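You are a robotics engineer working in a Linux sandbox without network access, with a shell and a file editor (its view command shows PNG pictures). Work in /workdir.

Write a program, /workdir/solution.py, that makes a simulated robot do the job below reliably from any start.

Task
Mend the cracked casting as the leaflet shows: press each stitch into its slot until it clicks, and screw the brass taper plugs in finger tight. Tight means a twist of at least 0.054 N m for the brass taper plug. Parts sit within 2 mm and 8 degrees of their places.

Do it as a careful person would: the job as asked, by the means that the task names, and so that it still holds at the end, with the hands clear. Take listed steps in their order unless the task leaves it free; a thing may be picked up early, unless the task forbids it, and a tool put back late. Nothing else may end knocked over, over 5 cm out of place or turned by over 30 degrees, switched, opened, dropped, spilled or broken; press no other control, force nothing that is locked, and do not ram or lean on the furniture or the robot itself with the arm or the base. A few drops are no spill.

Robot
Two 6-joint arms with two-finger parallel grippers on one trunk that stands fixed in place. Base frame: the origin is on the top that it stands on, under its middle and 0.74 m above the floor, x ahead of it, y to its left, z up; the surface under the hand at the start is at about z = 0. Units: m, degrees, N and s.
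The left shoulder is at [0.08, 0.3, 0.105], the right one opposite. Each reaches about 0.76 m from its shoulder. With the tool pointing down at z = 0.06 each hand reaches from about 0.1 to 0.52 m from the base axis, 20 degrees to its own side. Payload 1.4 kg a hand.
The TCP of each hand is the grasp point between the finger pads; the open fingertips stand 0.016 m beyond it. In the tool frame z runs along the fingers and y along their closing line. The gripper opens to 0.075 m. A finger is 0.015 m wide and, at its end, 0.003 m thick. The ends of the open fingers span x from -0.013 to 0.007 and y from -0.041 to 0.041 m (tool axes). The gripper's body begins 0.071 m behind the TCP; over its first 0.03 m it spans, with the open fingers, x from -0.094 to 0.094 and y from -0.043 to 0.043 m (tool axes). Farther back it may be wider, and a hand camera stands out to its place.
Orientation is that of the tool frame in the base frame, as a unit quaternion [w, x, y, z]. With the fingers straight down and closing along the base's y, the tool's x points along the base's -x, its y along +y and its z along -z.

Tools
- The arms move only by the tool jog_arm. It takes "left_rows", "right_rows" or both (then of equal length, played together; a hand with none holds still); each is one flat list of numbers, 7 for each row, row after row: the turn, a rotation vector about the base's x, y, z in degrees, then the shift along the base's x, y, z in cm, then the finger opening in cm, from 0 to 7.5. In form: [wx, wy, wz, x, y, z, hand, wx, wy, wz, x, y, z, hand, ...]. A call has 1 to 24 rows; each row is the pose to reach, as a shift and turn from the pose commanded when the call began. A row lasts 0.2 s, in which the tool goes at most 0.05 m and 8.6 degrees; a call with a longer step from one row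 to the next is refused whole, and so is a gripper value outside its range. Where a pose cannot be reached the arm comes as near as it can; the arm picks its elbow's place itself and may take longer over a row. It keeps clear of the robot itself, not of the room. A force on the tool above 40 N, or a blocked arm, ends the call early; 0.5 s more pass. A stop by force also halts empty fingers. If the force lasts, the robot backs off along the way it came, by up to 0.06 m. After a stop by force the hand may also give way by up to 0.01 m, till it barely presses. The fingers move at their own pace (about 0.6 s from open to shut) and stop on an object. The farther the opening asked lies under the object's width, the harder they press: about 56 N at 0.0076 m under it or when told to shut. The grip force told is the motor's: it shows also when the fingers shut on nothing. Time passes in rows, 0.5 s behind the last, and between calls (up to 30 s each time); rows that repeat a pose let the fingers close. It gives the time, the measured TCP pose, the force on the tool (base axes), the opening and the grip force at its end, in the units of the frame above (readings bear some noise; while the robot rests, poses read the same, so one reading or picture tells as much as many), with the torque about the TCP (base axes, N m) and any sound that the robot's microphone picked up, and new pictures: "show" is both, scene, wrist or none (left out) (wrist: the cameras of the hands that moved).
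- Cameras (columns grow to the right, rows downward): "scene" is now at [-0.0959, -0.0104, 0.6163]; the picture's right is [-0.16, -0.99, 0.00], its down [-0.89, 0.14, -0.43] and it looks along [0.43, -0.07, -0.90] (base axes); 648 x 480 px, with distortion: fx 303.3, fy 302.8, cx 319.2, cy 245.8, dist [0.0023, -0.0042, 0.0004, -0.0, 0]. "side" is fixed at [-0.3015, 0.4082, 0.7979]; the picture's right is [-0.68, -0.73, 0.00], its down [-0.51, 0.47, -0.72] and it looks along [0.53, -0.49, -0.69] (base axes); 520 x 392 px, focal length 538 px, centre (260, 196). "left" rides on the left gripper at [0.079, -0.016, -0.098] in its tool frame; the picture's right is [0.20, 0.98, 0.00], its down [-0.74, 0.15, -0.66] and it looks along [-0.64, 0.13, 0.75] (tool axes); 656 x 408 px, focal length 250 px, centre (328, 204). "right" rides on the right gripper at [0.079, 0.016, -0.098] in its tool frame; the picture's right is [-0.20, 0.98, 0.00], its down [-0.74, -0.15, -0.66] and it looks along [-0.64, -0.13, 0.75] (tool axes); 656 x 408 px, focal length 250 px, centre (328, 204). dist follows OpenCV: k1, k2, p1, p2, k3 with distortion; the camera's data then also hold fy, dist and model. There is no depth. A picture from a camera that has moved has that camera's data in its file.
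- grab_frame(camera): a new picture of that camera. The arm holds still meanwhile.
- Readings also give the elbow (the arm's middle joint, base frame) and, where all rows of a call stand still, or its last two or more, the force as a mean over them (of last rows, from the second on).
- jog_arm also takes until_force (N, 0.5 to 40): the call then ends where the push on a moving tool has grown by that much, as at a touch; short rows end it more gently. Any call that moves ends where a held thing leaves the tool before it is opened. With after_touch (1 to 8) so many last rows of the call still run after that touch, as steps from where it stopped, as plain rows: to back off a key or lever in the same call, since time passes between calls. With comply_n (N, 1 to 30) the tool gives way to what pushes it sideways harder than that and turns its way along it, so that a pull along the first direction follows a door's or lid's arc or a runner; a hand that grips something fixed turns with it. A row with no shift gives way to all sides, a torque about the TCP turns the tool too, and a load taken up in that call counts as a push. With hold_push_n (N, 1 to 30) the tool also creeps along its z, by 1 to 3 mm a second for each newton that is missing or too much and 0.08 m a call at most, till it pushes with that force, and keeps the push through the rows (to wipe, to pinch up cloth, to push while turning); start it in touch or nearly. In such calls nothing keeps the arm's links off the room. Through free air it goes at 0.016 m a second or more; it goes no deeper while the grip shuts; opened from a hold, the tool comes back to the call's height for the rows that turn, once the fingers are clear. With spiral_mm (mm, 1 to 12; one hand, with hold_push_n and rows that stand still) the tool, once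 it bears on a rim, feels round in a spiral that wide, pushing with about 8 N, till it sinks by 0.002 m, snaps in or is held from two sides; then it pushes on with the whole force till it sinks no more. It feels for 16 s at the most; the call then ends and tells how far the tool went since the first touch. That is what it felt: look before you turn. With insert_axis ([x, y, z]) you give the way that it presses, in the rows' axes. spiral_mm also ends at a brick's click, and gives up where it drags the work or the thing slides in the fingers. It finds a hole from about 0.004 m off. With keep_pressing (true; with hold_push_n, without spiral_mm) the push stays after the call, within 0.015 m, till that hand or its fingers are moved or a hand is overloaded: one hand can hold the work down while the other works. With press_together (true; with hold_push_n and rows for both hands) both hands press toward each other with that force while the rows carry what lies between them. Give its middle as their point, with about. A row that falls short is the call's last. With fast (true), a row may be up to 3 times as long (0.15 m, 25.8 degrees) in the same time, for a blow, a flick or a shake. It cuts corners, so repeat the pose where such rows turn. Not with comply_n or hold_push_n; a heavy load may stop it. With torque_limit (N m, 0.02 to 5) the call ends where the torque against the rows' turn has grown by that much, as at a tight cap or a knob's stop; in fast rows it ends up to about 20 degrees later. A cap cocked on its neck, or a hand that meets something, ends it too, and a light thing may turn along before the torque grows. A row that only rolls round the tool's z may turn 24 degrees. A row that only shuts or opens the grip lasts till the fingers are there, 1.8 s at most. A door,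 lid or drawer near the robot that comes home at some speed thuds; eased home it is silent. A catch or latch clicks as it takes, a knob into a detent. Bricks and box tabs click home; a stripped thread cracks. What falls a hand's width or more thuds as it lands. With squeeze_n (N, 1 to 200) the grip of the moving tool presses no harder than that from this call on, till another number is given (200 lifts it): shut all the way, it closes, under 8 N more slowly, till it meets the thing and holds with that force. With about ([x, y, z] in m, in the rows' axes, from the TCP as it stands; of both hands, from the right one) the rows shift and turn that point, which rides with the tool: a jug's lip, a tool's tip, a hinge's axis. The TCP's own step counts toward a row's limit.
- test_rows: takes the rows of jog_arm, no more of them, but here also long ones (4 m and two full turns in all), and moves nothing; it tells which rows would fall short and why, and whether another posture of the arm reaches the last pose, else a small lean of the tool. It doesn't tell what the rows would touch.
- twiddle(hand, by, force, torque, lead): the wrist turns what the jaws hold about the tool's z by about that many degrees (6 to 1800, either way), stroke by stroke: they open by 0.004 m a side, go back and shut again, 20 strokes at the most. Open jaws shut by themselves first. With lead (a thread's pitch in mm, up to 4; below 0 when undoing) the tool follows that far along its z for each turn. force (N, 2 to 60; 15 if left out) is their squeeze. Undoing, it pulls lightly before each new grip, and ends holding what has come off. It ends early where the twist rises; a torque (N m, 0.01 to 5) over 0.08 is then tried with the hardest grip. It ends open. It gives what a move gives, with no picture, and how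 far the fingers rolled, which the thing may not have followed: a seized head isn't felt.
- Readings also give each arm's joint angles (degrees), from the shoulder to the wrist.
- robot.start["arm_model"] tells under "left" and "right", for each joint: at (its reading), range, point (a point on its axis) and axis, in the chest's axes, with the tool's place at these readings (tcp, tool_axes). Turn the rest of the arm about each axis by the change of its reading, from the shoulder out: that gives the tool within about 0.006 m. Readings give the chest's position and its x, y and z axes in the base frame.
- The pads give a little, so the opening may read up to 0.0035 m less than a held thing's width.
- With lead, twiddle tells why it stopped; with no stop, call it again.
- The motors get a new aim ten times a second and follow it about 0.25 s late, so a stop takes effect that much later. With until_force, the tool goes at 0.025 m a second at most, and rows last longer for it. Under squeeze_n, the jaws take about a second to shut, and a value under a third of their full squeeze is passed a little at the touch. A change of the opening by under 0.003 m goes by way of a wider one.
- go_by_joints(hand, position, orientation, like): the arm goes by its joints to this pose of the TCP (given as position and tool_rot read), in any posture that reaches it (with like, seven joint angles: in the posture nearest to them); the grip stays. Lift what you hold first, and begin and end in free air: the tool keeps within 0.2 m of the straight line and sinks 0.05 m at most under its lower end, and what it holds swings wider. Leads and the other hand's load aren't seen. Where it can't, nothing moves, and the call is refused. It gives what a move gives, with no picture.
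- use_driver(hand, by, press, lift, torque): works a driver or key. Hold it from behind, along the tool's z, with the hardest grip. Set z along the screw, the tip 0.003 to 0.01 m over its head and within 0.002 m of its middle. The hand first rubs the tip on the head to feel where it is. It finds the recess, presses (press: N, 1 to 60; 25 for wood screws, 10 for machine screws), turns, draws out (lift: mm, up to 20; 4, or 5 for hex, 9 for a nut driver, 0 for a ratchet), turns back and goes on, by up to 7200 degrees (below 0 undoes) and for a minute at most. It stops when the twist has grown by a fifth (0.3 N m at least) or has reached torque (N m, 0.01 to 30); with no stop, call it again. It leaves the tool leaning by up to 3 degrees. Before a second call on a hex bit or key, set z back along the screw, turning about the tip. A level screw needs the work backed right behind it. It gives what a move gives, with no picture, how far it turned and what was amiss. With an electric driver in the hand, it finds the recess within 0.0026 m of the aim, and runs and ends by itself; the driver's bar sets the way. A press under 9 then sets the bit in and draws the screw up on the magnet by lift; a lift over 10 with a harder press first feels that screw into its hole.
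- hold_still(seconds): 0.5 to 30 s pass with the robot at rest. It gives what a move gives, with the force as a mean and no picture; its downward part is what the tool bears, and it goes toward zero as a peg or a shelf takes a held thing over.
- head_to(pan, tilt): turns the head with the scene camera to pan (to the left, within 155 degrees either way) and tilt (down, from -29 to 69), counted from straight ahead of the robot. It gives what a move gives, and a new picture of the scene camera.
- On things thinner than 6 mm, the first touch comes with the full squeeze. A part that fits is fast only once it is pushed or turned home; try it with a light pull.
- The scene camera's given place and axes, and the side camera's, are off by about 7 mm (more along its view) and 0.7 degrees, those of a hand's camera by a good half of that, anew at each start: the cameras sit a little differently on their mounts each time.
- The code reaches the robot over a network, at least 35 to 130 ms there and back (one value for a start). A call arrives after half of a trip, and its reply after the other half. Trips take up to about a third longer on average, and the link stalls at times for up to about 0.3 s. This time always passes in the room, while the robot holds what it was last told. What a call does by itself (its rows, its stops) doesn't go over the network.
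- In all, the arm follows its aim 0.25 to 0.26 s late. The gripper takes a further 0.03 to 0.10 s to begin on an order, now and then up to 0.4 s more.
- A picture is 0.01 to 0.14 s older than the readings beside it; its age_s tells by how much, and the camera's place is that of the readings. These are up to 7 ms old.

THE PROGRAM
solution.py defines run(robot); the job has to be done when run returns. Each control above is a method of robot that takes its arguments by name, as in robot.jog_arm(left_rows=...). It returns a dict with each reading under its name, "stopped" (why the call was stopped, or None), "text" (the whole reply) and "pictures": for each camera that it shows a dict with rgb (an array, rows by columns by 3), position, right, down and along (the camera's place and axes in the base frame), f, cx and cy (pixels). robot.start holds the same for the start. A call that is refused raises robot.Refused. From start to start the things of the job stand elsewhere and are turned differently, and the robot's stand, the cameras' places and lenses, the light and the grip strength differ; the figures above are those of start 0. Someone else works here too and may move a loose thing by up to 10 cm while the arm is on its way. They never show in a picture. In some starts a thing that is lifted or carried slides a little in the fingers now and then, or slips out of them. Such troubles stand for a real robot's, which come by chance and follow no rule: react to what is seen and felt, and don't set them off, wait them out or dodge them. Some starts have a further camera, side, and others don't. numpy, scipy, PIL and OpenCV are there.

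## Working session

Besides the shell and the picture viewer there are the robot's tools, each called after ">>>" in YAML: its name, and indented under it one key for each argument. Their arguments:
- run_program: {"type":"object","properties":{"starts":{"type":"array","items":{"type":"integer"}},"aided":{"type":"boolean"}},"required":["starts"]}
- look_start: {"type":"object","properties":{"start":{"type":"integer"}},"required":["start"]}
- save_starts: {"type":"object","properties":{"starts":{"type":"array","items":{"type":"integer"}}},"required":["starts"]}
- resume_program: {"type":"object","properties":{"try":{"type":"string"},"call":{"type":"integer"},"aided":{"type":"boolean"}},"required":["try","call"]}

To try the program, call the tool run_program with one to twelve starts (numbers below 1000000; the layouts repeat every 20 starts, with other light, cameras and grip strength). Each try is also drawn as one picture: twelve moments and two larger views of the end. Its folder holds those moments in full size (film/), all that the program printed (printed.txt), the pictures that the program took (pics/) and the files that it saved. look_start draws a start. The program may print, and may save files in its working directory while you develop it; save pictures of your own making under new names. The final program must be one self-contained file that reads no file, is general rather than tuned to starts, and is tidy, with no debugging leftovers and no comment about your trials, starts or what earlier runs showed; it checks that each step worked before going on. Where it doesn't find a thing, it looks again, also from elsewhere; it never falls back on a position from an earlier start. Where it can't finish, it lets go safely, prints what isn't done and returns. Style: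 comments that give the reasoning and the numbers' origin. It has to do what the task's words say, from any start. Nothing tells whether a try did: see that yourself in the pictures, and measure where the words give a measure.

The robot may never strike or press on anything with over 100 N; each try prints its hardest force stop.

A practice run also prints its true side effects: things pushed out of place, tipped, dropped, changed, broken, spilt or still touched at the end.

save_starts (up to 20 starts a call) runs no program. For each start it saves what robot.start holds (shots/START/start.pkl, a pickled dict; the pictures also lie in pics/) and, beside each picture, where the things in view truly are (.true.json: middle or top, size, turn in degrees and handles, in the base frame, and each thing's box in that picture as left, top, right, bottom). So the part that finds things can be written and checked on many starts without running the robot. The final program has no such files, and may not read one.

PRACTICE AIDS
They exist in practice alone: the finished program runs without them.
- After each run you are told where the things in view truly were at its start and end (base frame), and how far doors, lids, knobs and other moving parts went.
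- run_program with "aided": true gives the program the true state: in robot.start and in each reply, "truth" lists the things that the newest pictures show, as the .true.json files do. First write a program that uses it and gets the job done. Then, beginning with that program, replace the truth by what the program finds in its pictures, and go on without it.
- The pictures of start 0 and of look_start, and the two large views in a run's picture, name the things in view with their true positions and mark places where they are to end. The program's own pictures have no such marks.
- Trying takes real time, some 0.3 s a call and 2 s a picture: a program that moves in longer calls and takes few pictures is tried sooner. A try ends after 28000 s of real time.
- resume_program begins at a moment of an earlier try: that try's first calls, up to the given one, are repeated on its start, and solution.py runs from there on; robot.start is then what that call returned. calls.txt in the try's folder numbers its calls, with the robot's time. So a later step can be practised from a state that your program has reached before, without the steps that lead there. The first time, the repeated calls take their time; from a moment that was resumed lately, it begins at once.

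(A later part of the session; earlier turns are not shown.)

View /workdir/v/a.png

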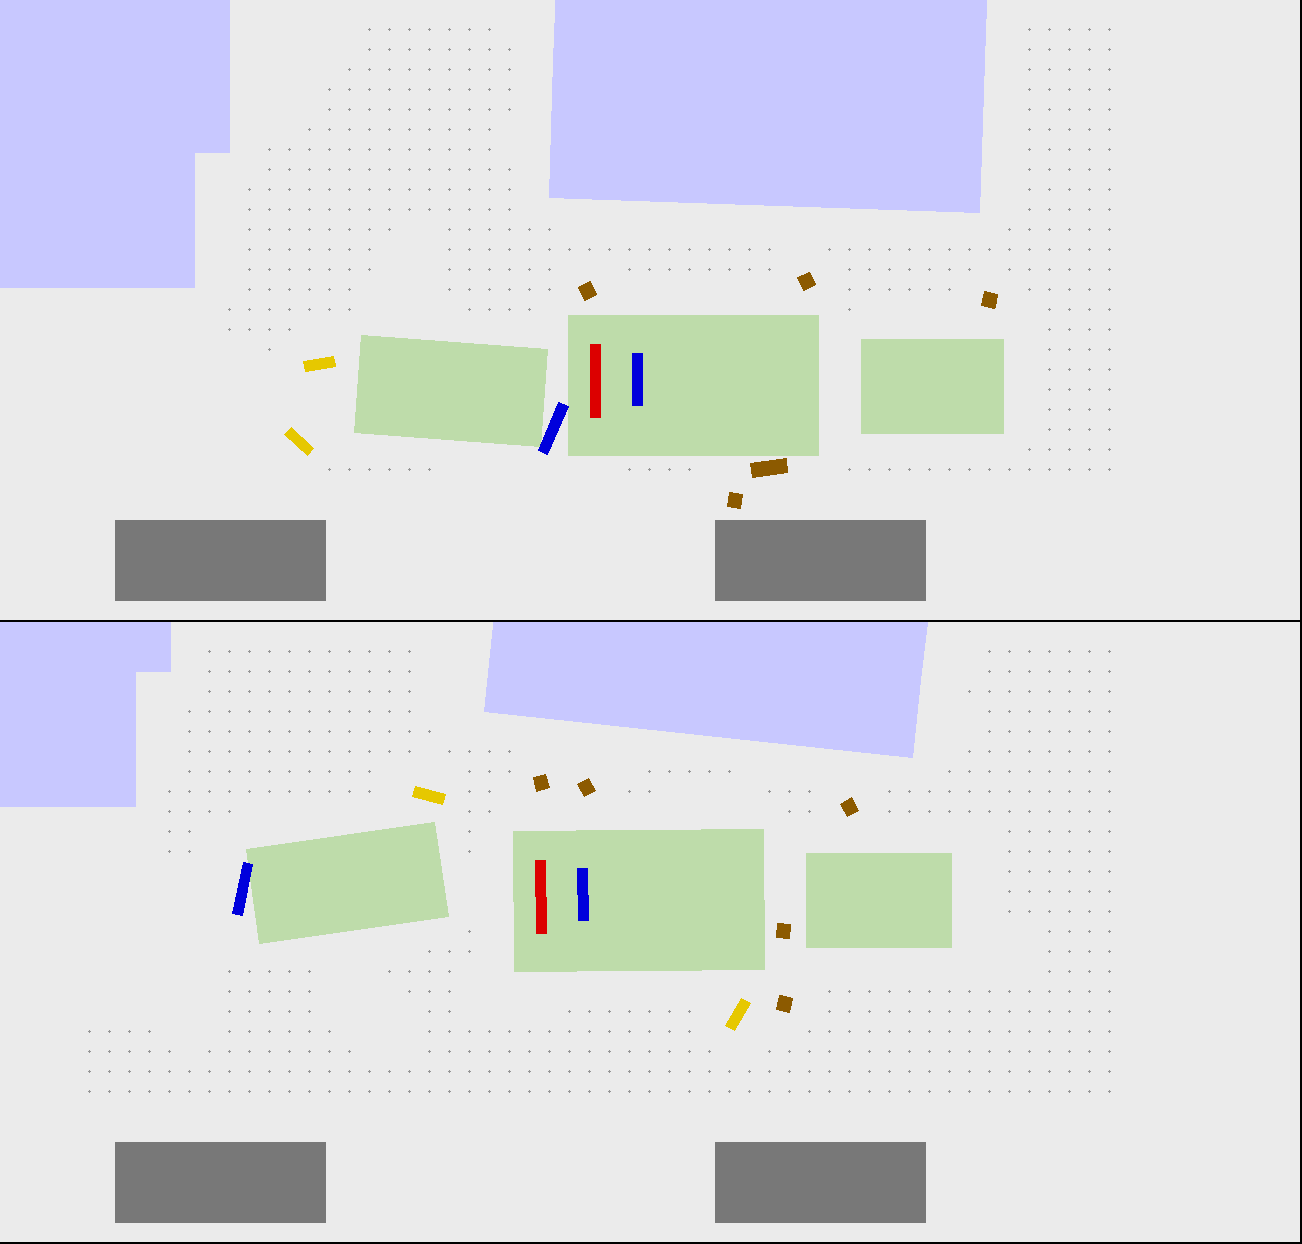

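```bash
cd /workdir && wc -l src/*.py && cat src/a_base.py src/b_arm.py src/c_vision.py src/d_things.py
```

```text
  107 src/a_base.py
  125 src/b_arm.py
  292 src/c_vision.py
   57 src/d_things.py
   72 src/e_gripper.py
  205 src/f_hand.py
   84 src/g_bench.py
  104 src/h_scene.py
  153 src/i_find.py
  225 src/j_plan.py
  187 src/k_cell.py
  345 src/l_job.py
 1956 total
import copy
import re
from collections import namedtuple
from contextlib import suppress
from itertools import product
from math import cos, sin

import cv2
import numpy as np
from scipy.spatial.transform import Rotation

MM, DEG = 0.001, np.pi / 180
X_AXIS, Y_AXIS, Z_AXIS = np.eye(3)
norm, inv = np.linalg.norm, np.linalg.inv


# ---------------------------------------------------------------- rigid poses

def rot(vector):
    return cv2.Rodrigues(np.asarray(vector, float))[0]


def rot_x(angle):
    c, s = cos(angle), sin(angle)
    return np.array([[1, 0, 0], [0, c, -s], [0, s, c]])


def rot_y(angle):
    c, s = cos(angle), sin(angle)
    return np.array([[c, 0, s], [0, 1, 0], [-s, 0, c]])


def rot_z(angle):
    c, s = cos(angle), sin(angle)
    return np.array([[c, -s, 0], [s, c, 0], [0, 0, 1]])


def rotvec(matrix):
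    return Rotation.from_matrix(matrix).as_rotvec()


def pose(position=(0, 0, 0), rotation=np.eye(3)):
    matrix = np.eye(4)
    matrix[:3, :3], matrix[:3, 3] = rotation, position
    return matrix


def carry(frame, points):
    """Points given in a frame, as the frame's parent sees them."""
    return np.asarray(points) @ frame[:3, :3].T + frame[:3, 3]


def shifted(frame, shift):
    return pose(frame[:3, 3] + shift, frame[:3, :3])


def raised(frame, height):
    return shifted(frame, Z_AXIS * height)


def nudged(frame, step):
    """Shifted along the parent's axes and turned about its own."""
    return pose(frame[:3, 3] + step[:3], frame[:3, :3] @ rot(step[3:6]))


def difference(target, frame):
    """The shift and the turn, both in the parent's axes, from frame to target."""
    return target[:3, 3] - frame[:3, 3], rotvec(target[:3, :3] @ frame[:3, :3].T)


def offset(frame, origin):
    """The step by which origin is nudged to frame."""
    return np.r_[frame[:3, 3] - origin[:3, 3], rotvec(origin[:3, :3].T @ frame[:3, :3])]


def between(start, end, share):
    return nudged(start, offset(end, start) * share)


def slopes(function, size, step=1e-5):
    """A function's value at zero, and its derivatives there as columns."""
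    value = function(np.zeros(size))
    return value, np.array([function(d) - value for d in np.eye(size) * step]).T / step


def heading(direction):
    return np.arctan2(direction[1], direction[0])


def angle_between(a, b):
    return np.arccos(np.clip(a @ b / norm(a) / norm(b), -1, 1))


def spread(shift_mm, turn_deg):
    """Six standard deviations of a pose; each half is one number or three."""
    return np.r_[np.ones(3) * shift_mm * MM, np.ones(3) * turn_deg * DEG]


def grid(*axes):
    return np.stack(np.meshgrid(*axes, indexing="ij"), -1).reshape(-1, len(axes)).astype(float)


def circle(radius, height, corners=16, start=0.0):
    angle = start + np.arange(corners) * 2 * np.pi / corners
    return np.c_[radius * np.cos(angle), radius * np.sin(angle), np.full(corners, height)]


# ---------------------------------------------------------------- the arm's geometry

# Lengths and joint ranges are those of robot.start["arm_model"]; the left arm mirrors the right.
UPPER_ARM, FOREARM, WRIST_LINK = 0.264, np.array([0.245, 0, 0.06]), 0.0739
WRIST_CENTRE = np.array([-0.044, 0, -0.1664])  # in the tool frame
LOWEST = np.array([-148, -88, 18, -88, 2, -118]) * DEG  # the elbow is kept from straightening (at 14)
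HIGHEST = np.array([173, 118, 175, 88, 178, 118]) * DEG
DOWN = np.diag([-1.0, 1, -1])


def arm_base(side):
    return np.array([0.06, 0.3 * side, 0.105])


def pointing_down(yaw, pitch=0.0, roll=0.0):
    """A tool rotation; with a positive pitch the fingers point away from the camera's side."""
    return rot_z(yaw) @ rot_y(-pitch) @ rot_x(roll) @ DOWN


def links(joints, side):
    """The tool's pose for six joint angles, and a point on each joint and its axis."""
    turn = rot_z(-side * joints[0])
    shoulder = arm_base(side) + 0.02 * turn[:, 0]
    upper = turn @ rot_y(joints[1])
    elbow = shoulder + UPPER_ARM * upper[:, 2]
    lower = upper @ rot_y(joints[2] - np.pi / 2)
    pitch_joint = elbow + lower @ FOREARM
    link = lower @ rot_y(joints[3] - np.pi / 2)
    wrist = pitch_joint - WRIST_LINK * link[:, 2]
    swung = link @ rot_x(side * (joints[4] - np.pi / 2))
    tool = swung @ rot_z(side * joints[5]) @ DOWN
    places = np.array([arm_base(side), shoulder, elbow, pitch_joint, wrist, wrist])
    axes = np.array([-side * Z_AXIS, turn[:, 1], turn[:, 1], turn[:, 1], side * link[:, 0], side * swung[:, 2]])
    return pose(wrist - tool @ WRIST_CENTRE, tool), places, axes


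def solve_joints(tool, side):
    """The joint angles for a tool pose with the elbow up, or None if it is too far away."""
    wrist = carry(tool, WRIST_CENTRE) - arm_base(side)
    turn = heading(wrist)
    local = rot_z(-turn) @ tool[:3, :3] @ DOWN
    pitch = np.arctan2(local[0, 2], local[2, 2])
    out, up = np.hypot(*wrist[:2]) - 0.02 + WRIST_LINK * sin(pitch), wrist[2] + WRIST_LINK * cos(pitch)
    forearm = np.hypot(FOREARM[0], FOREARM[2])
    bend = (out ** 2 + up ** 2 - UPPER_ARM ** 2 - forearm ** 2) / (2 * UPPER_ARM * forearm)
    if abs(bend) > 1:
        return None
    shoulder = np.arctan2(out, up) - np.arctan2(forearm * np.sqrt(1 - bend ** 2), UPPER_ARM + forearm * bend)
    elbow = np.arccos(bend) + np.arctan2(FOREARM[2], FOREARM[0])
    return np.array([-side * turn, shoulder, elbow, pitch - shoulder - elbow + np.pi,
                     np.pi / 2 - side * np.arcsin(np.clip(local[1, 2], -1, 1)),
                     side * np.arctan2(local[1, 0], local[1, 1])])


def room_to_limits(joints, margin=0.0):
    return -1.0 if joints is None else min((joints - LOWEST - margin).min(), (HIGHEST - joints - margin).min())


def weight_torques(joints, side):
    """What each joint bears of the arm's own weight (N m), from rough masses of the links."""
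    tool, places, axes = links(joints, side)
    masses = np.array([0, 1.47, 0.98, 0.47, 0.4, 0.7])
    middles = np.r_[(places[:4] + places[1:5]) / 2, [places[4], carry(tool, [-0.035, 0, -0.09])]]
    outer_mass = np.cumsum(masses[::-1])[::-1]
    lever = np.cumsum((masses[:, None] * middles)[::-1], 0)[::-1] - outer_mass[:, None] * places
    return -9.81 * (lever[:, 1] * axes[:, 0] - lever[:, 0] * axes[:, 1])


class ArmModel:
    """Where a tool truly is, given the motors' readings; learnt from pictures of the casting.

    The errors are: the base's shift and turn, the joints' offsets, their sag per N m, a shift of
    the hand on its flange, and a remainder (play in the gears) that is forgotten as the arm moves.
    """

    PRIOR = np.r_[spread(12, (0.4, 0.4, 0.8)), np.array([0.5, 1, 1.5, 2.5, 1.5, 2.5]) * DEG,
                  np.array([0.01, 0.1, 0.2, 0.8, 1, 1]) * DEG, np.full(3, 1.5 * MM), spread(0.9, 0.35)]

    def __init__(self, side):
        self.side, self.errors, self.doubt = side, np.zeros(len(self.PRIOR)), np.diag(self.PRIOR ** 2)
        self.joints = None

    def true_joints(self, joints, errors):
        return joints + errors[6:12] + errors[12:18] * weight_torques(joints, self.side)

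    def tool(self, joints, errors=None):
        errors = self.errors if errors is None else errors
        flange = links(self.true_joints(joints, errors), self.side)[0]
        return nudged(np.eye(4), errors) @ flange @ nudged(pose(errors[18:21]), errors[21:])

    def readings_for(self, tool):
        """The joint readings at which the tool is truly at this pose, or None."""
        errors = self.errors
        flange = inv(nudged(np.eye(4), errors)) @ tool @ inv(nudged(pose(errors[18:21]), errors[21:]))
        true = solve_joints(flange, self.side)
        if true is None:
            return None
        rough = 2 * true - self.true_joints(true, errors)
        return rough + true - self.true_joints(rough, errors)

    def moved_to(self, joints):
        if self.joints is not None:
            kept = np.ones(len(self.PRIOR))
            kept[21:] = 0.95 * np.exp(-norm(joints - self.joints) / (60 * DEG))
            self.errors = self.errors * kept
            self.doubt = self.doubt * np.outer(kept, kept) + np.diag((1 - kept ** 2) * self.PRIOR ** 2)
        self.joints = joints

    def learn(self, seen, truth, weight):
        """A Kalman step: a thing whose true pose is known was seen at this pose in the tool frame."""
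        errors = self.errors
        for _ in range(2):
            miss, slope = slopes(lambda d: offset(self.tool(self.joints, errors + d) @ seen, truth), len(errors))
            doubt = inv(inv(self.doubt) + slope.T @ weight @ slope)
            errors = self.errors - doubt @ slope.T @ weight @ (miss + slope @ (self.errors - errors))
        self.errors, self.doubt = errors, (doubt + doubt.T) / 2

    def uncertainty(self):
        """Standard deviations of the tool's place (m) and turn (rad)."""
        tool = self.tool(self.joints)
        slope = slopes(lambda d: offset(self.tool(self.joints, self.errors + d), tool), len(self.errors))[1]
        variance = np.diag(slope @ self.doubt @ slope.T)
        return np.sqrt(variance[:3].max()), np.sqrt(variance[3:].max())


# ---------------------------------------------------------------- pictures

_LEVEL = np.arange(256) / 255
LINEAR = np.where(_LEVEL < 0.04045, _LEVEL / 12.92, ((_LEVEL + 0.055) / 1.055) ** 2.4).astype("f")

# Hue range (degrees) and the saturation at which a pixel counts by half, after white balance.
PAINTS = {"yellow": (34.5, 60, 0.3), "red": (-8, 13, 0.3), "blue": (208, 230, 0.28),
          "brown": (22, 34.5, 0.28), "green": (100, 170, 0.13), "teal": (188, 224, 0.2)}
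NEAR = 0.02  # what is nearer to the lens than this is cut off


def ramp(value, middle, width):
    return np.clip((value - middle) / width + 0.5, 0, 1)


def sample(image, pixels):
    pixels = np.asarray(pixels, "f")
    return cv2.remap(image, pixels[..., 0], pixels[..., 1], cv2.INTER_LINEAR,
                     borderMode=cv2.BORDER_REPLICATE)


def camera_pose(picture):
    axes = np.array([picture["right"], picture["down"], picture["along"]]).T
    return pose(picture["position"], Rotation.from_matrix(axes).as_matrix())


class View:
    """A picture in linear light with the table as white, and its camera's pose."""

    def __init__(self, picture, camera):
        rgb = picture["rgb"]
        self.camera = camera
        self.focal = np.array([picture["f"], picture.get("fy", picture["f"])])
        self.centre = np.array([picture["cx"], picture["cy"]])
        self.size = np.array(rgb.shape[1::-1])
        if picture.get("dist") is not None:
            lens = np.c_[np.r_[np.diag(self.focal), [[0, 0]]], np.r_[self.centre, 1]]
            rgb = cv2.undistort(rgb, lens, np.asarray(picture["dist"], float))
        self.hidden = np.zeros(rgb.shape[:2], "f")
        self.light = LINEAR[rgb] / self.white(LINEAR[rgb])
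        self.tint = cv2.cvtColor(rgb.astype("f") / 255, cv2.COLOR_RGB2YCrCb)[..., 1:].copy()
        smooth = np.sqrt(cv2.GaussianBlur(self.light, (0, 0), 0.5))
        self.hue, self.saturation, self.value = cv2.split(cv2.cvtColor(smooth, cv2.COLOR_RGB2HSV))
        self.masks = {}

    def white(self, light):
        """The usual colour of what is bright and nearly grey on the near part of the table."""
        pixels = grid(range(0, self.size[0], 4), range(0, self.size[1], 4)).astype(int)
        colours = light[pixels[:, 1], pixels[:, 0]]
        level, spot = colours.mean(1), self.on_plane(pixels, 0)
        grey = (np.ptp(colours, axis=1) < 0.45 * level) & (level > 0.6 * np.percentile(level, 75))
        table = grey & (np.abs(spot[:, 0] - 0.22) < 0.2) & (np.abs(spot[:, 1]) < 0.65)
        return np.median(colours[table if table.sum() > 150 else grey], 0)

    def paint(self, name):
        """From 0 to 1 for each pixel: how surely it has this colour."""
        if name not in self.masks:
            special = {"dark": self.dark, "black": self.black, "steel": self.steel, "brass": self.brass, "wood": self.wood}
            self.masks[name] = (special[name]() if name in special else self.coloured(*PAINTS[name])).astype("f")
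        return self.masks[name]

    def coloured(self, low, high, least):
        hue = (self.hue + 20) % 360 - 20
        return (ramp(hue, low, 3) * (1 - ramp(hue, high, 3)) * ramp(self.saturation, least, least)
                * ramp(self.value, 0.12, 0.08))

    def dark(self):
        around = cv2.morphologyEx(self.value, cv2.MORPH_CLOSE, np.ones((41, 41)))
        return 1 - ramp(self.value / (around + 0.01), 0.65, 0.3)

    def black(self):
        return 1 - ramp(self.value, 0.5, 0.3)

    def wood(self):
        return self.paint("brown") * (1 - ramp(self.saturation, 0.64, 0.06))

    def brass(self):
        """Brass that mirrors wood takes on its hue, but more saturated; yellow plastic is bright as well."""
        vivid = ramp(self.saturation, 0.64, 0.06)
        plastic = ramp(self.saturation, 0.62, 0.06) * ramp(self.value, 0.85, 0.1) * ramp(self.hue, 42, 2)
        mask = np.maximum(self.paint("yellow"), self.paint("brown") * vivid) * (1 - plastic)
        glint = cv2.morphologyEx(mask, cv2.MORPH_CLOSE, np.ones((9, 9))) * ramp(self.value, 1.15, 0.1)
        return np.maximum(mask, glint * (1 - plastic))

    def steel(self):
        """Bare steel is striped lighter and darker than what it lies on, but neither black nor coloured."""
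        around = cv2.medianBlur(np.uint8(self.value.clip(0, 1.25) * 200), 61) / np.float32(200)
        grey = 1 - ramp(self.saturation, 0.3, 0.1) * ramp(self.value, 0.45, 0.1)
        mask = ramp(np.abs(self.value / (around + 0.01) - 1), 0.15, 0.1) * cv2.erode(grey, np.ones((3, 3)))
        black = cv2.morphologyEx(1 - ramp(self.value, 0.35, 0.1), cv2.MORPH_OPEN, np.ones((3, 3)))
        return cv2.morphologyEx(mask, cv2.MORPH_CLOSE, np.ones((5, 5))) * grey * (1 - black)

    def behind(self, bodies):
        """The same view, blind where these convex bodies are."""
        view, mask = copy.copy(self), np.zeros(self.hidden.shape, np.uint8)
        for body in bodies:
            depth = self.depth(body)
            ahead, back = body[depth > NEAR], body[depth <= NEAR]
            if len(ahead):
                share = (depth[depth > NEAR, None] - NEAR) / (depth[depth > NEAR, None] - depth[depth <= NEAR])
                cut = (ahead[:, None] + share[..., None] * (back - ahead[:, None])).reshape(-1, 3)
                cv2.fillConvexPoly(mask, cv2.convexHull(np.int32(self.project(np.r_[ahead, cut]).round())), 1)
        view.hidden = np.maximum(self.hidden, cv2.dilate(mask, np.ones((3, 3))))
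        return view

    def depth(self, points):
        return (points - self.camera[:3, 3]) @ self.camera[:3, 2]

    def project(self, points):
        local = (np.asarray(points) - self.camera[:3, 3]) @ self.camera[:3, :3]
        return local[..., :2] / np.maximum(local[..., 2:], 0.005) * self.focal + self.centre

    def on_plane(self, pixels, height):
        flat = (np.asarray(pixels) - self.centre) / self.focal
        ray = np.concatenate([flat, np.ones_like(flat[..., :1])], -1) @ self.camera[:3, :3].T
        return self.camera[:3, 3] + ray * (height - self.camera[2, 3]) / np.minimum(ray[..., 2:], -0.01)

    def shows(self, pixels, margin=3):
        inside = ((pixels >= margin) & (pixels <= self.size - 1 - margin)).all(-1)
        return inside & (sample(self.hidden, pixels[None])[0] < 0.1)


# ---------------------------------------------------------------- fitting shapes to pictures

class Outline:
    """Flat round patches of one colour that face along z: discs, or the mouths of bores."""

    def __init__(self, colour, centres, radius, angles):
        self.colour, self.rim = colour, 6 * MM
        self.bodies = [circle(radius, 0) + centre for centre in centres]
        self.normals = np.array([rot_z(a * DEG)[0] for ring in angles for a in ring])
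        self.points = np.repeat(np.array(centres), [len(ring) for ring in angles], 0) + radius * self.normals

    def faces(self, view, frame):
        return angle_between(view.camera[:3, 3] - frame[:3, 3], frame[:3, 2]) < 78 * DEG

    def contour(self, view, frame):
        """Points on the outline, and the outward direction at each in the picture."""
        pixels = view.project(carry(frame, self.points))
        along = view.project(carry(frame, self.points + np.cross(Z_AXIS, self.normals) * 1e-4)) - pixels
        outward = along[:, ::-1] * [-1, 1]
        return self.points, outward / np.maximum(norm(outward, axis=1), 1e-9)[:, None]


class Solid:
    """Convex bodies of one colour, seen by their common silhouette."""

    def __init__(self, colour, bodies, rim=4 * MM):
        self.colour, self.bodies, self.rim = colour, bodies, rim

    def faces(self, view, frame):
        return True

    def contour(self, view, frame):
        pixels = [view.project(carry(frame, body)) for body in self.bodies]
        hulls = [cv2.convexHull(p.astype("f"), returnPoints=False)[:, 0] for p in pixels]
        points, outward = [], []
        for body, pixel, hull in zip(self.bodies, pixels, hulls):
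            along = np.roll(pixel[hull], -1, 0) - pixel[hull]
            length = np.r_[0, np.cumsum(norm(along, axis=1))]
            at = np.linspace(0, length[-1], int(np.clip(length[-1] / 2.5, 12, 90)), endpoint=False) + 0.01
            side = np.minimum(np.searchsorted(length, at) - 1, len(hull) - 1)
            share = ((at - length[side]) / np.diff(length)[side])[:, None]
            point = body[hull][side] * (1 - share) + np.roll(body[hull], -1, 0)[side] * share
            free, seen = np.ones(len(at), bool), view.project(carry(frame, point))
            for other, rim in zip(pixels, hulls):
                if other is not pixel:
                    rim = other[rim].astype("f")
                    free &= [cv2.pointPolygonTest(rim, tuple(p), True) < -1.5 for p in seen]
            points.append(point[free])
            outward.append((along[:, ::-1] * [1, -1] / norm(along, axis=1)[:, None].clip(1e-9))[side][free])
        return np.concatenate(points), np.concatenate(outward)


def without(colour, share):
    """A projector that takes most of one colour's direction out of any colour."""
    direction = np.array(colour) / norm(colour)
    return (np.eye(3) - share * np.outer(direction, direction)).astype("f")


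# An edge is located in whatever does not vary beside it: brass has facets of any brightness,
# and the discs lie on grey steel of any brightness, so for them only the tint counts.
EDGE_FILTER = {"brass": without((1, 0.58, 0.12), 0.8)}
EDGE_BIAS = 0.19  # px: the tone curve and sharpening make the bright side of an edge this much wider


def find_edges(view, shape, pixels, outward, reach):
    """How far out each point's edge lies in the picture (px), and where one was found."""
    steps = np.arange(-reach - 3, reach + 3.01, 0.5)
    line = pixels[:, None] + steps[:, None] * outward[:, None]
    mask = sample(view.paint(shape.colour), line) * (1 - sample(view.hidden, line))
    if isinstance(shape, Outline) and shape.colour != "dark":
        colour = sample(view.tint, line)
    else:
        colour = sample(view.light, line) @ EDGE_FILTER.get(shape.colour, np.eye(3))
    middle = np.arange(5, len(steps) - 5)
    drop = mask[:, middle - 4] - mask[:, middle + 4]
    slope = norm(colour[:, middle + 2] - colour[:, middle - 2], axis=2)
    merit = np.sqrt(slope) * np.clip(drop, 0, 0.6) * (1 - 0.35 * np.abs(steps[middle]) / reach)
    rows, best = np.arange(len(pixels)), np.argmax(merit[:, 1:-1], 1) + 1
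    best = np.clip(best + np.argmax([slope[rows, best + k] for k in (-1, 0, 1)], 0) - 1, 1, len(middle) - 2)
    before, peak, after = (slope[rows, best + k] for k in (-1, 0, 1))
    away = steps[middle][best] + 0.25 * np.clip((before - after) / np.minimum(before - 2 * peak + after, -1e-6), -2, 2)
    if shape.colour == "dark":
        away += EDGE_BIAS
    return away, (drop[rows, best] > 0.35) & view.shows(pixels + away[:, None] * outward)


Fit = namedtuple("Fit", "frame matched in_sight weight")


def fit_pose(sights, prior, sigma, reaches=(4, 3, 2, 2), start=None):
    """The pose that lays shapes' contours on the edges in their views, held loosely to a prior.

    Also tells how many contour points then lie on an edge, how many are in sight, and the
    inverse covariance that the edges alone give the pose.
    """
    frame, matched, in_sight, known = prior if start is None else start, 0, 0, np.zeros((6, 6))
    for reach in reaches:
        pairs, in_sight, matched = [], 0, 0
        for view, shape in sights:
            points, outward = shape.contour(view, frame)
            pixels = view.project(carry(frame, points))
            away, found = find_edges(view, shape, pixels, outward, reach)
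            in_sight += view.shows(pixels).sum()
            pairs.append((view, points[found], outward[found], ((pixels * outward).sum(1) + away)[found]))
        if sum(len(pair[1]) for pair in pairs) < 6:
            break

        def miss(step):
            moved = nudged(frame, step)
            return np.concatenate([(view.project(carry(moved, points)) * outward).sum(1) - edge
                                   for view, points, outward, edge in pairs])

        for _ in range(3):
            error, slope = slopes(miss, 6)
            # Neighbouring points share their errors, so each counts for about half.
            weight = 0.5 / (max(0.35, reach / 4 - 0.15) ** 2 + error ** 2)
            known = slope.T * weight @ slope
            frame = nudged(frame, -np.linalg.solve(known + np.diag(sigma ** -2),
                                                   slope.T @ (weight * error) + offset(frame, prior) / sigma ** 2))
        matched = (np.abs(miss(np.zeros(6))) < 0.8).sum()
    return Fit(frame, matched, in_sight, known)


def draw(view, shape, frame, corner, size, zoom=1):
    """The shape's silhouette in a window of the picture."""
    image = np.zeros((size[1] * zoom, size[0] * zoom), np.uint8)
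    for body in shape.bodies:
        pixels = (view.project(carry(frame, body)) - corner + 0.5) * zoom - 0.5
        cv2.fillConvexPoly(image, cv2.convexHull(np.int32(pixels.clip(-9e3, 9e3) * 16)), 255, cv2.LINE_8, 4)
    return cv2.resize(image, tuple(size), interpolation=cv2.INTER_AREA).astype("f") / 255


def window(image, corner, size, outside):
    """A part of an image that may reach past its border."""
    return cv2.warpAffine(image, np.c_[np.eye(2), -corner], tuple(size), flags=cv2.INTER_NEAREST,
                          borderValue=outside)


def slide(view, shape, frame, span):
    """Slide a shape up to span px over its colour; returns the best overlap (1 at most) and pose.

    Colour that spills over the silhouette counts against it, and hidden pixels don't count.
    """
    points = carry(frame, np.concatenate(shape.bodies))
    middle, pixels = points.mean(0), view.project(points)
    if not shape.faces(view, frame) or view.depth(points).min() < 0.04 or np.ptp(pixels, axis=0).max() > 700:
        return 0.0, frame
    rim = int(np.clip(shape.rim * view.focal[0] / view.depth(middle), 3, 20))
    corner = np.floor(pixels.min(0)) - rim - 1
    size = (np.ceil(pixels.max(0)) + rim + 2 - corner).astype(int)
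    inside = draw(view, shape, frame, corner, size, 3 if size.max() < 120 else 1)
    around = cv2.dilate(inside, cv2.getStructuringElement(cv2.MORPH_ELLIPSE, (2 * rim + 1,) * 2))
    around = np.maximum(around - np.minimum(3 * cv2.GaussianBlur(inside, (0, 0), 0.8), 1), 0)  # blur spills by a pixel
    visible = 1 - window(view.hidden, corner - span, size + 2 * span, 1)
    colour = window(view.paint(shape.colour), corner - span, size + 2 * span, 0) * visible
    overlap = cv2.matchTemplate(colour, inside - around, cv2.TM_CCORR)
    overlap /= np.maximum(cv2.matchTemplate(visible, inside, cv2.TM_CCORR), 0.6 * inside.sum() + 1e-6)
    _, score, _, at = cv2.minMaxLoc(overlap)
    return score, shifted(frame, view.on_plane(view.project(middle) + at - span, middle[2]) - middle)


def blobs(view, colour, join, least):
    """The pixels of each patch of a colour; patches within join px count as one."""
    mask = (view.paint(colour) > 0.5 + view.hidden).astype(np.uint8)
    count, labels = cv2.connectedComponents(cv2.dilate(mask, np.ones((join + 1, join + 1))))
    pixels = np.argwhere(mask)[:, ::-1]
    label = labels[pixels[:, 1], pixels[:, 0]]
    return [pixels[label == k] for k in np.flatnonzero(np.bincount(label, minlength=count) >= least)]


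# ---------------------------------------------------------------- the things of the job

# Sizes are those of the kit, measured in close pictures. The casting's frame lies in the middle
# of its top, with x across the crack; slots and holes follow each other along it every 21 mm.
CASTING_TOP, CASTING_HALF = 24 * MM, np.array([70, 125]) * MM
PITCH, BORE_RADIUS, DISC_RADIUS = 10.5 * MM, 5.25 * MM, 3.66 * MM
STITCH_HEIGHT, STITCH_RADIUS, SLOT_DEPTH = 17 * MM, 5 * MM, 8 * MM
PLUG_LENGTH, THREAD_LENGTH, HEAD_LENGTH, HEAD_FLATS = 36 * MM, 10.5 * MM, 20 * MM, 12 * MM
THREAD_PITCH, THREAD_BEGINS = 1.5 * MM, 1.5 * MM  # a plug drops this deep into its hole
SEATED_FOOT = 13.5 * MM  # the height of its foot when the taper binds, six turns later
LOBES = {"long": 7, "medium": 5, "short": 3, "plug": 1}
KIT = {"long": 1, "medium": 2, "short": 2, "plug": 5}
COLOUR = {"long": "red", "medium": "blue", "short": "yellow", "plug": "brass"}

# The leaflet's order: the long stitch, both medium, both short, and then the five plugs.
PLACES = [(kind, np.array([x, y, 0]) * MM) for kind, x, y in (
    ("long", 4, 98.5), ("medium", 6, 56.5), ("medium", -6, 14.5), ("short", -5, -27.5), ("short", 8, -69.5),
    ("plug", 8, 77.5), ("plug", 0, 35.5), ("plug", -9, -6.5), ("plug", 2, -48.5), ("plug", 11, -90.5))]


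def lobe_centres(kind, height=0.0):
    return grid((np.arange(LOBES[kind]) - (LOBES[kind] - 1) / 2) * PITCH, [0], [height])


def look_alikes(kind, frame):
    """A row of lobes looks much the same when it is shifted by one of them."""
    return [frame @ pose(X_AXIS * lobes * PITCH) for lobes in ((0,) if kind == "plug" else (0, -1, 1))]


def mouths(places):
    """The rims of empty slots and holes; where lobes join, there is no rim."""
    centres, angles = [], []
    for kind, middle in places:
        for k, centre in enumerate(lobe_centres(kind) + middle):
            centres.append(centre)
            angles.append([60, 90, 120, 240, 270, 300] + [150, 180, 210] * (k == 0)
                          + [-30, 0, 30] * (k == LOBES[kind] - 1))
    return Outline("dark", centres, BORE_RADIUS, angles)


def steel_shape(kind):
    ends = lobe_centres(kind)[[0, -1]]
    return Solid("steel", [np.concatenate([circle(STITCH_RADIUS, z) + end for end in ends for z in (0, STITCH_HEIGHT)])])


def part_shape(kind, origin=(0, 0, 0), sunk=0.0):
    """What pictures show of a part. Its frame lies in its foot, z up and x along a stitch."""
    if kind != "plug":
        centres = lobe_centres(kind, STITCH_HEIGHT) + origin
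        return Outline(COLOUR[kind], centres, DISC_RADIUS, [range(0, 360, 30)] * len(centres))
    # A hex head, a thin neck and a tapered thread; chamfers take about 0.7 mm off each end.
    corner, neck = HEAD_FLATS / np.sqrt(3), PLUG_LENGTH - HEAD_LENGTH
    foot = np.clip(sunk, 0.6 * MM, THREAD_LENGTH - 0.1 * MM)
    bodies = [np.r_[circle(corner, PLUG_LENGTH - 0.9 * MM, 6), circle(corner, neck, 6)],
              np.r_[circle(3 * MM, neck), circle(3 * MM, THREAD_LENGTH)],
              np.r_[circle(3 * MM, 13 * MM), circle(5 * MM, THREAD_LENGTH), circle(4.3 * MM + foot / 15, foot)]]
    return Solid("brass", [body + origin for body in bodies], rim=5 * MM)
```

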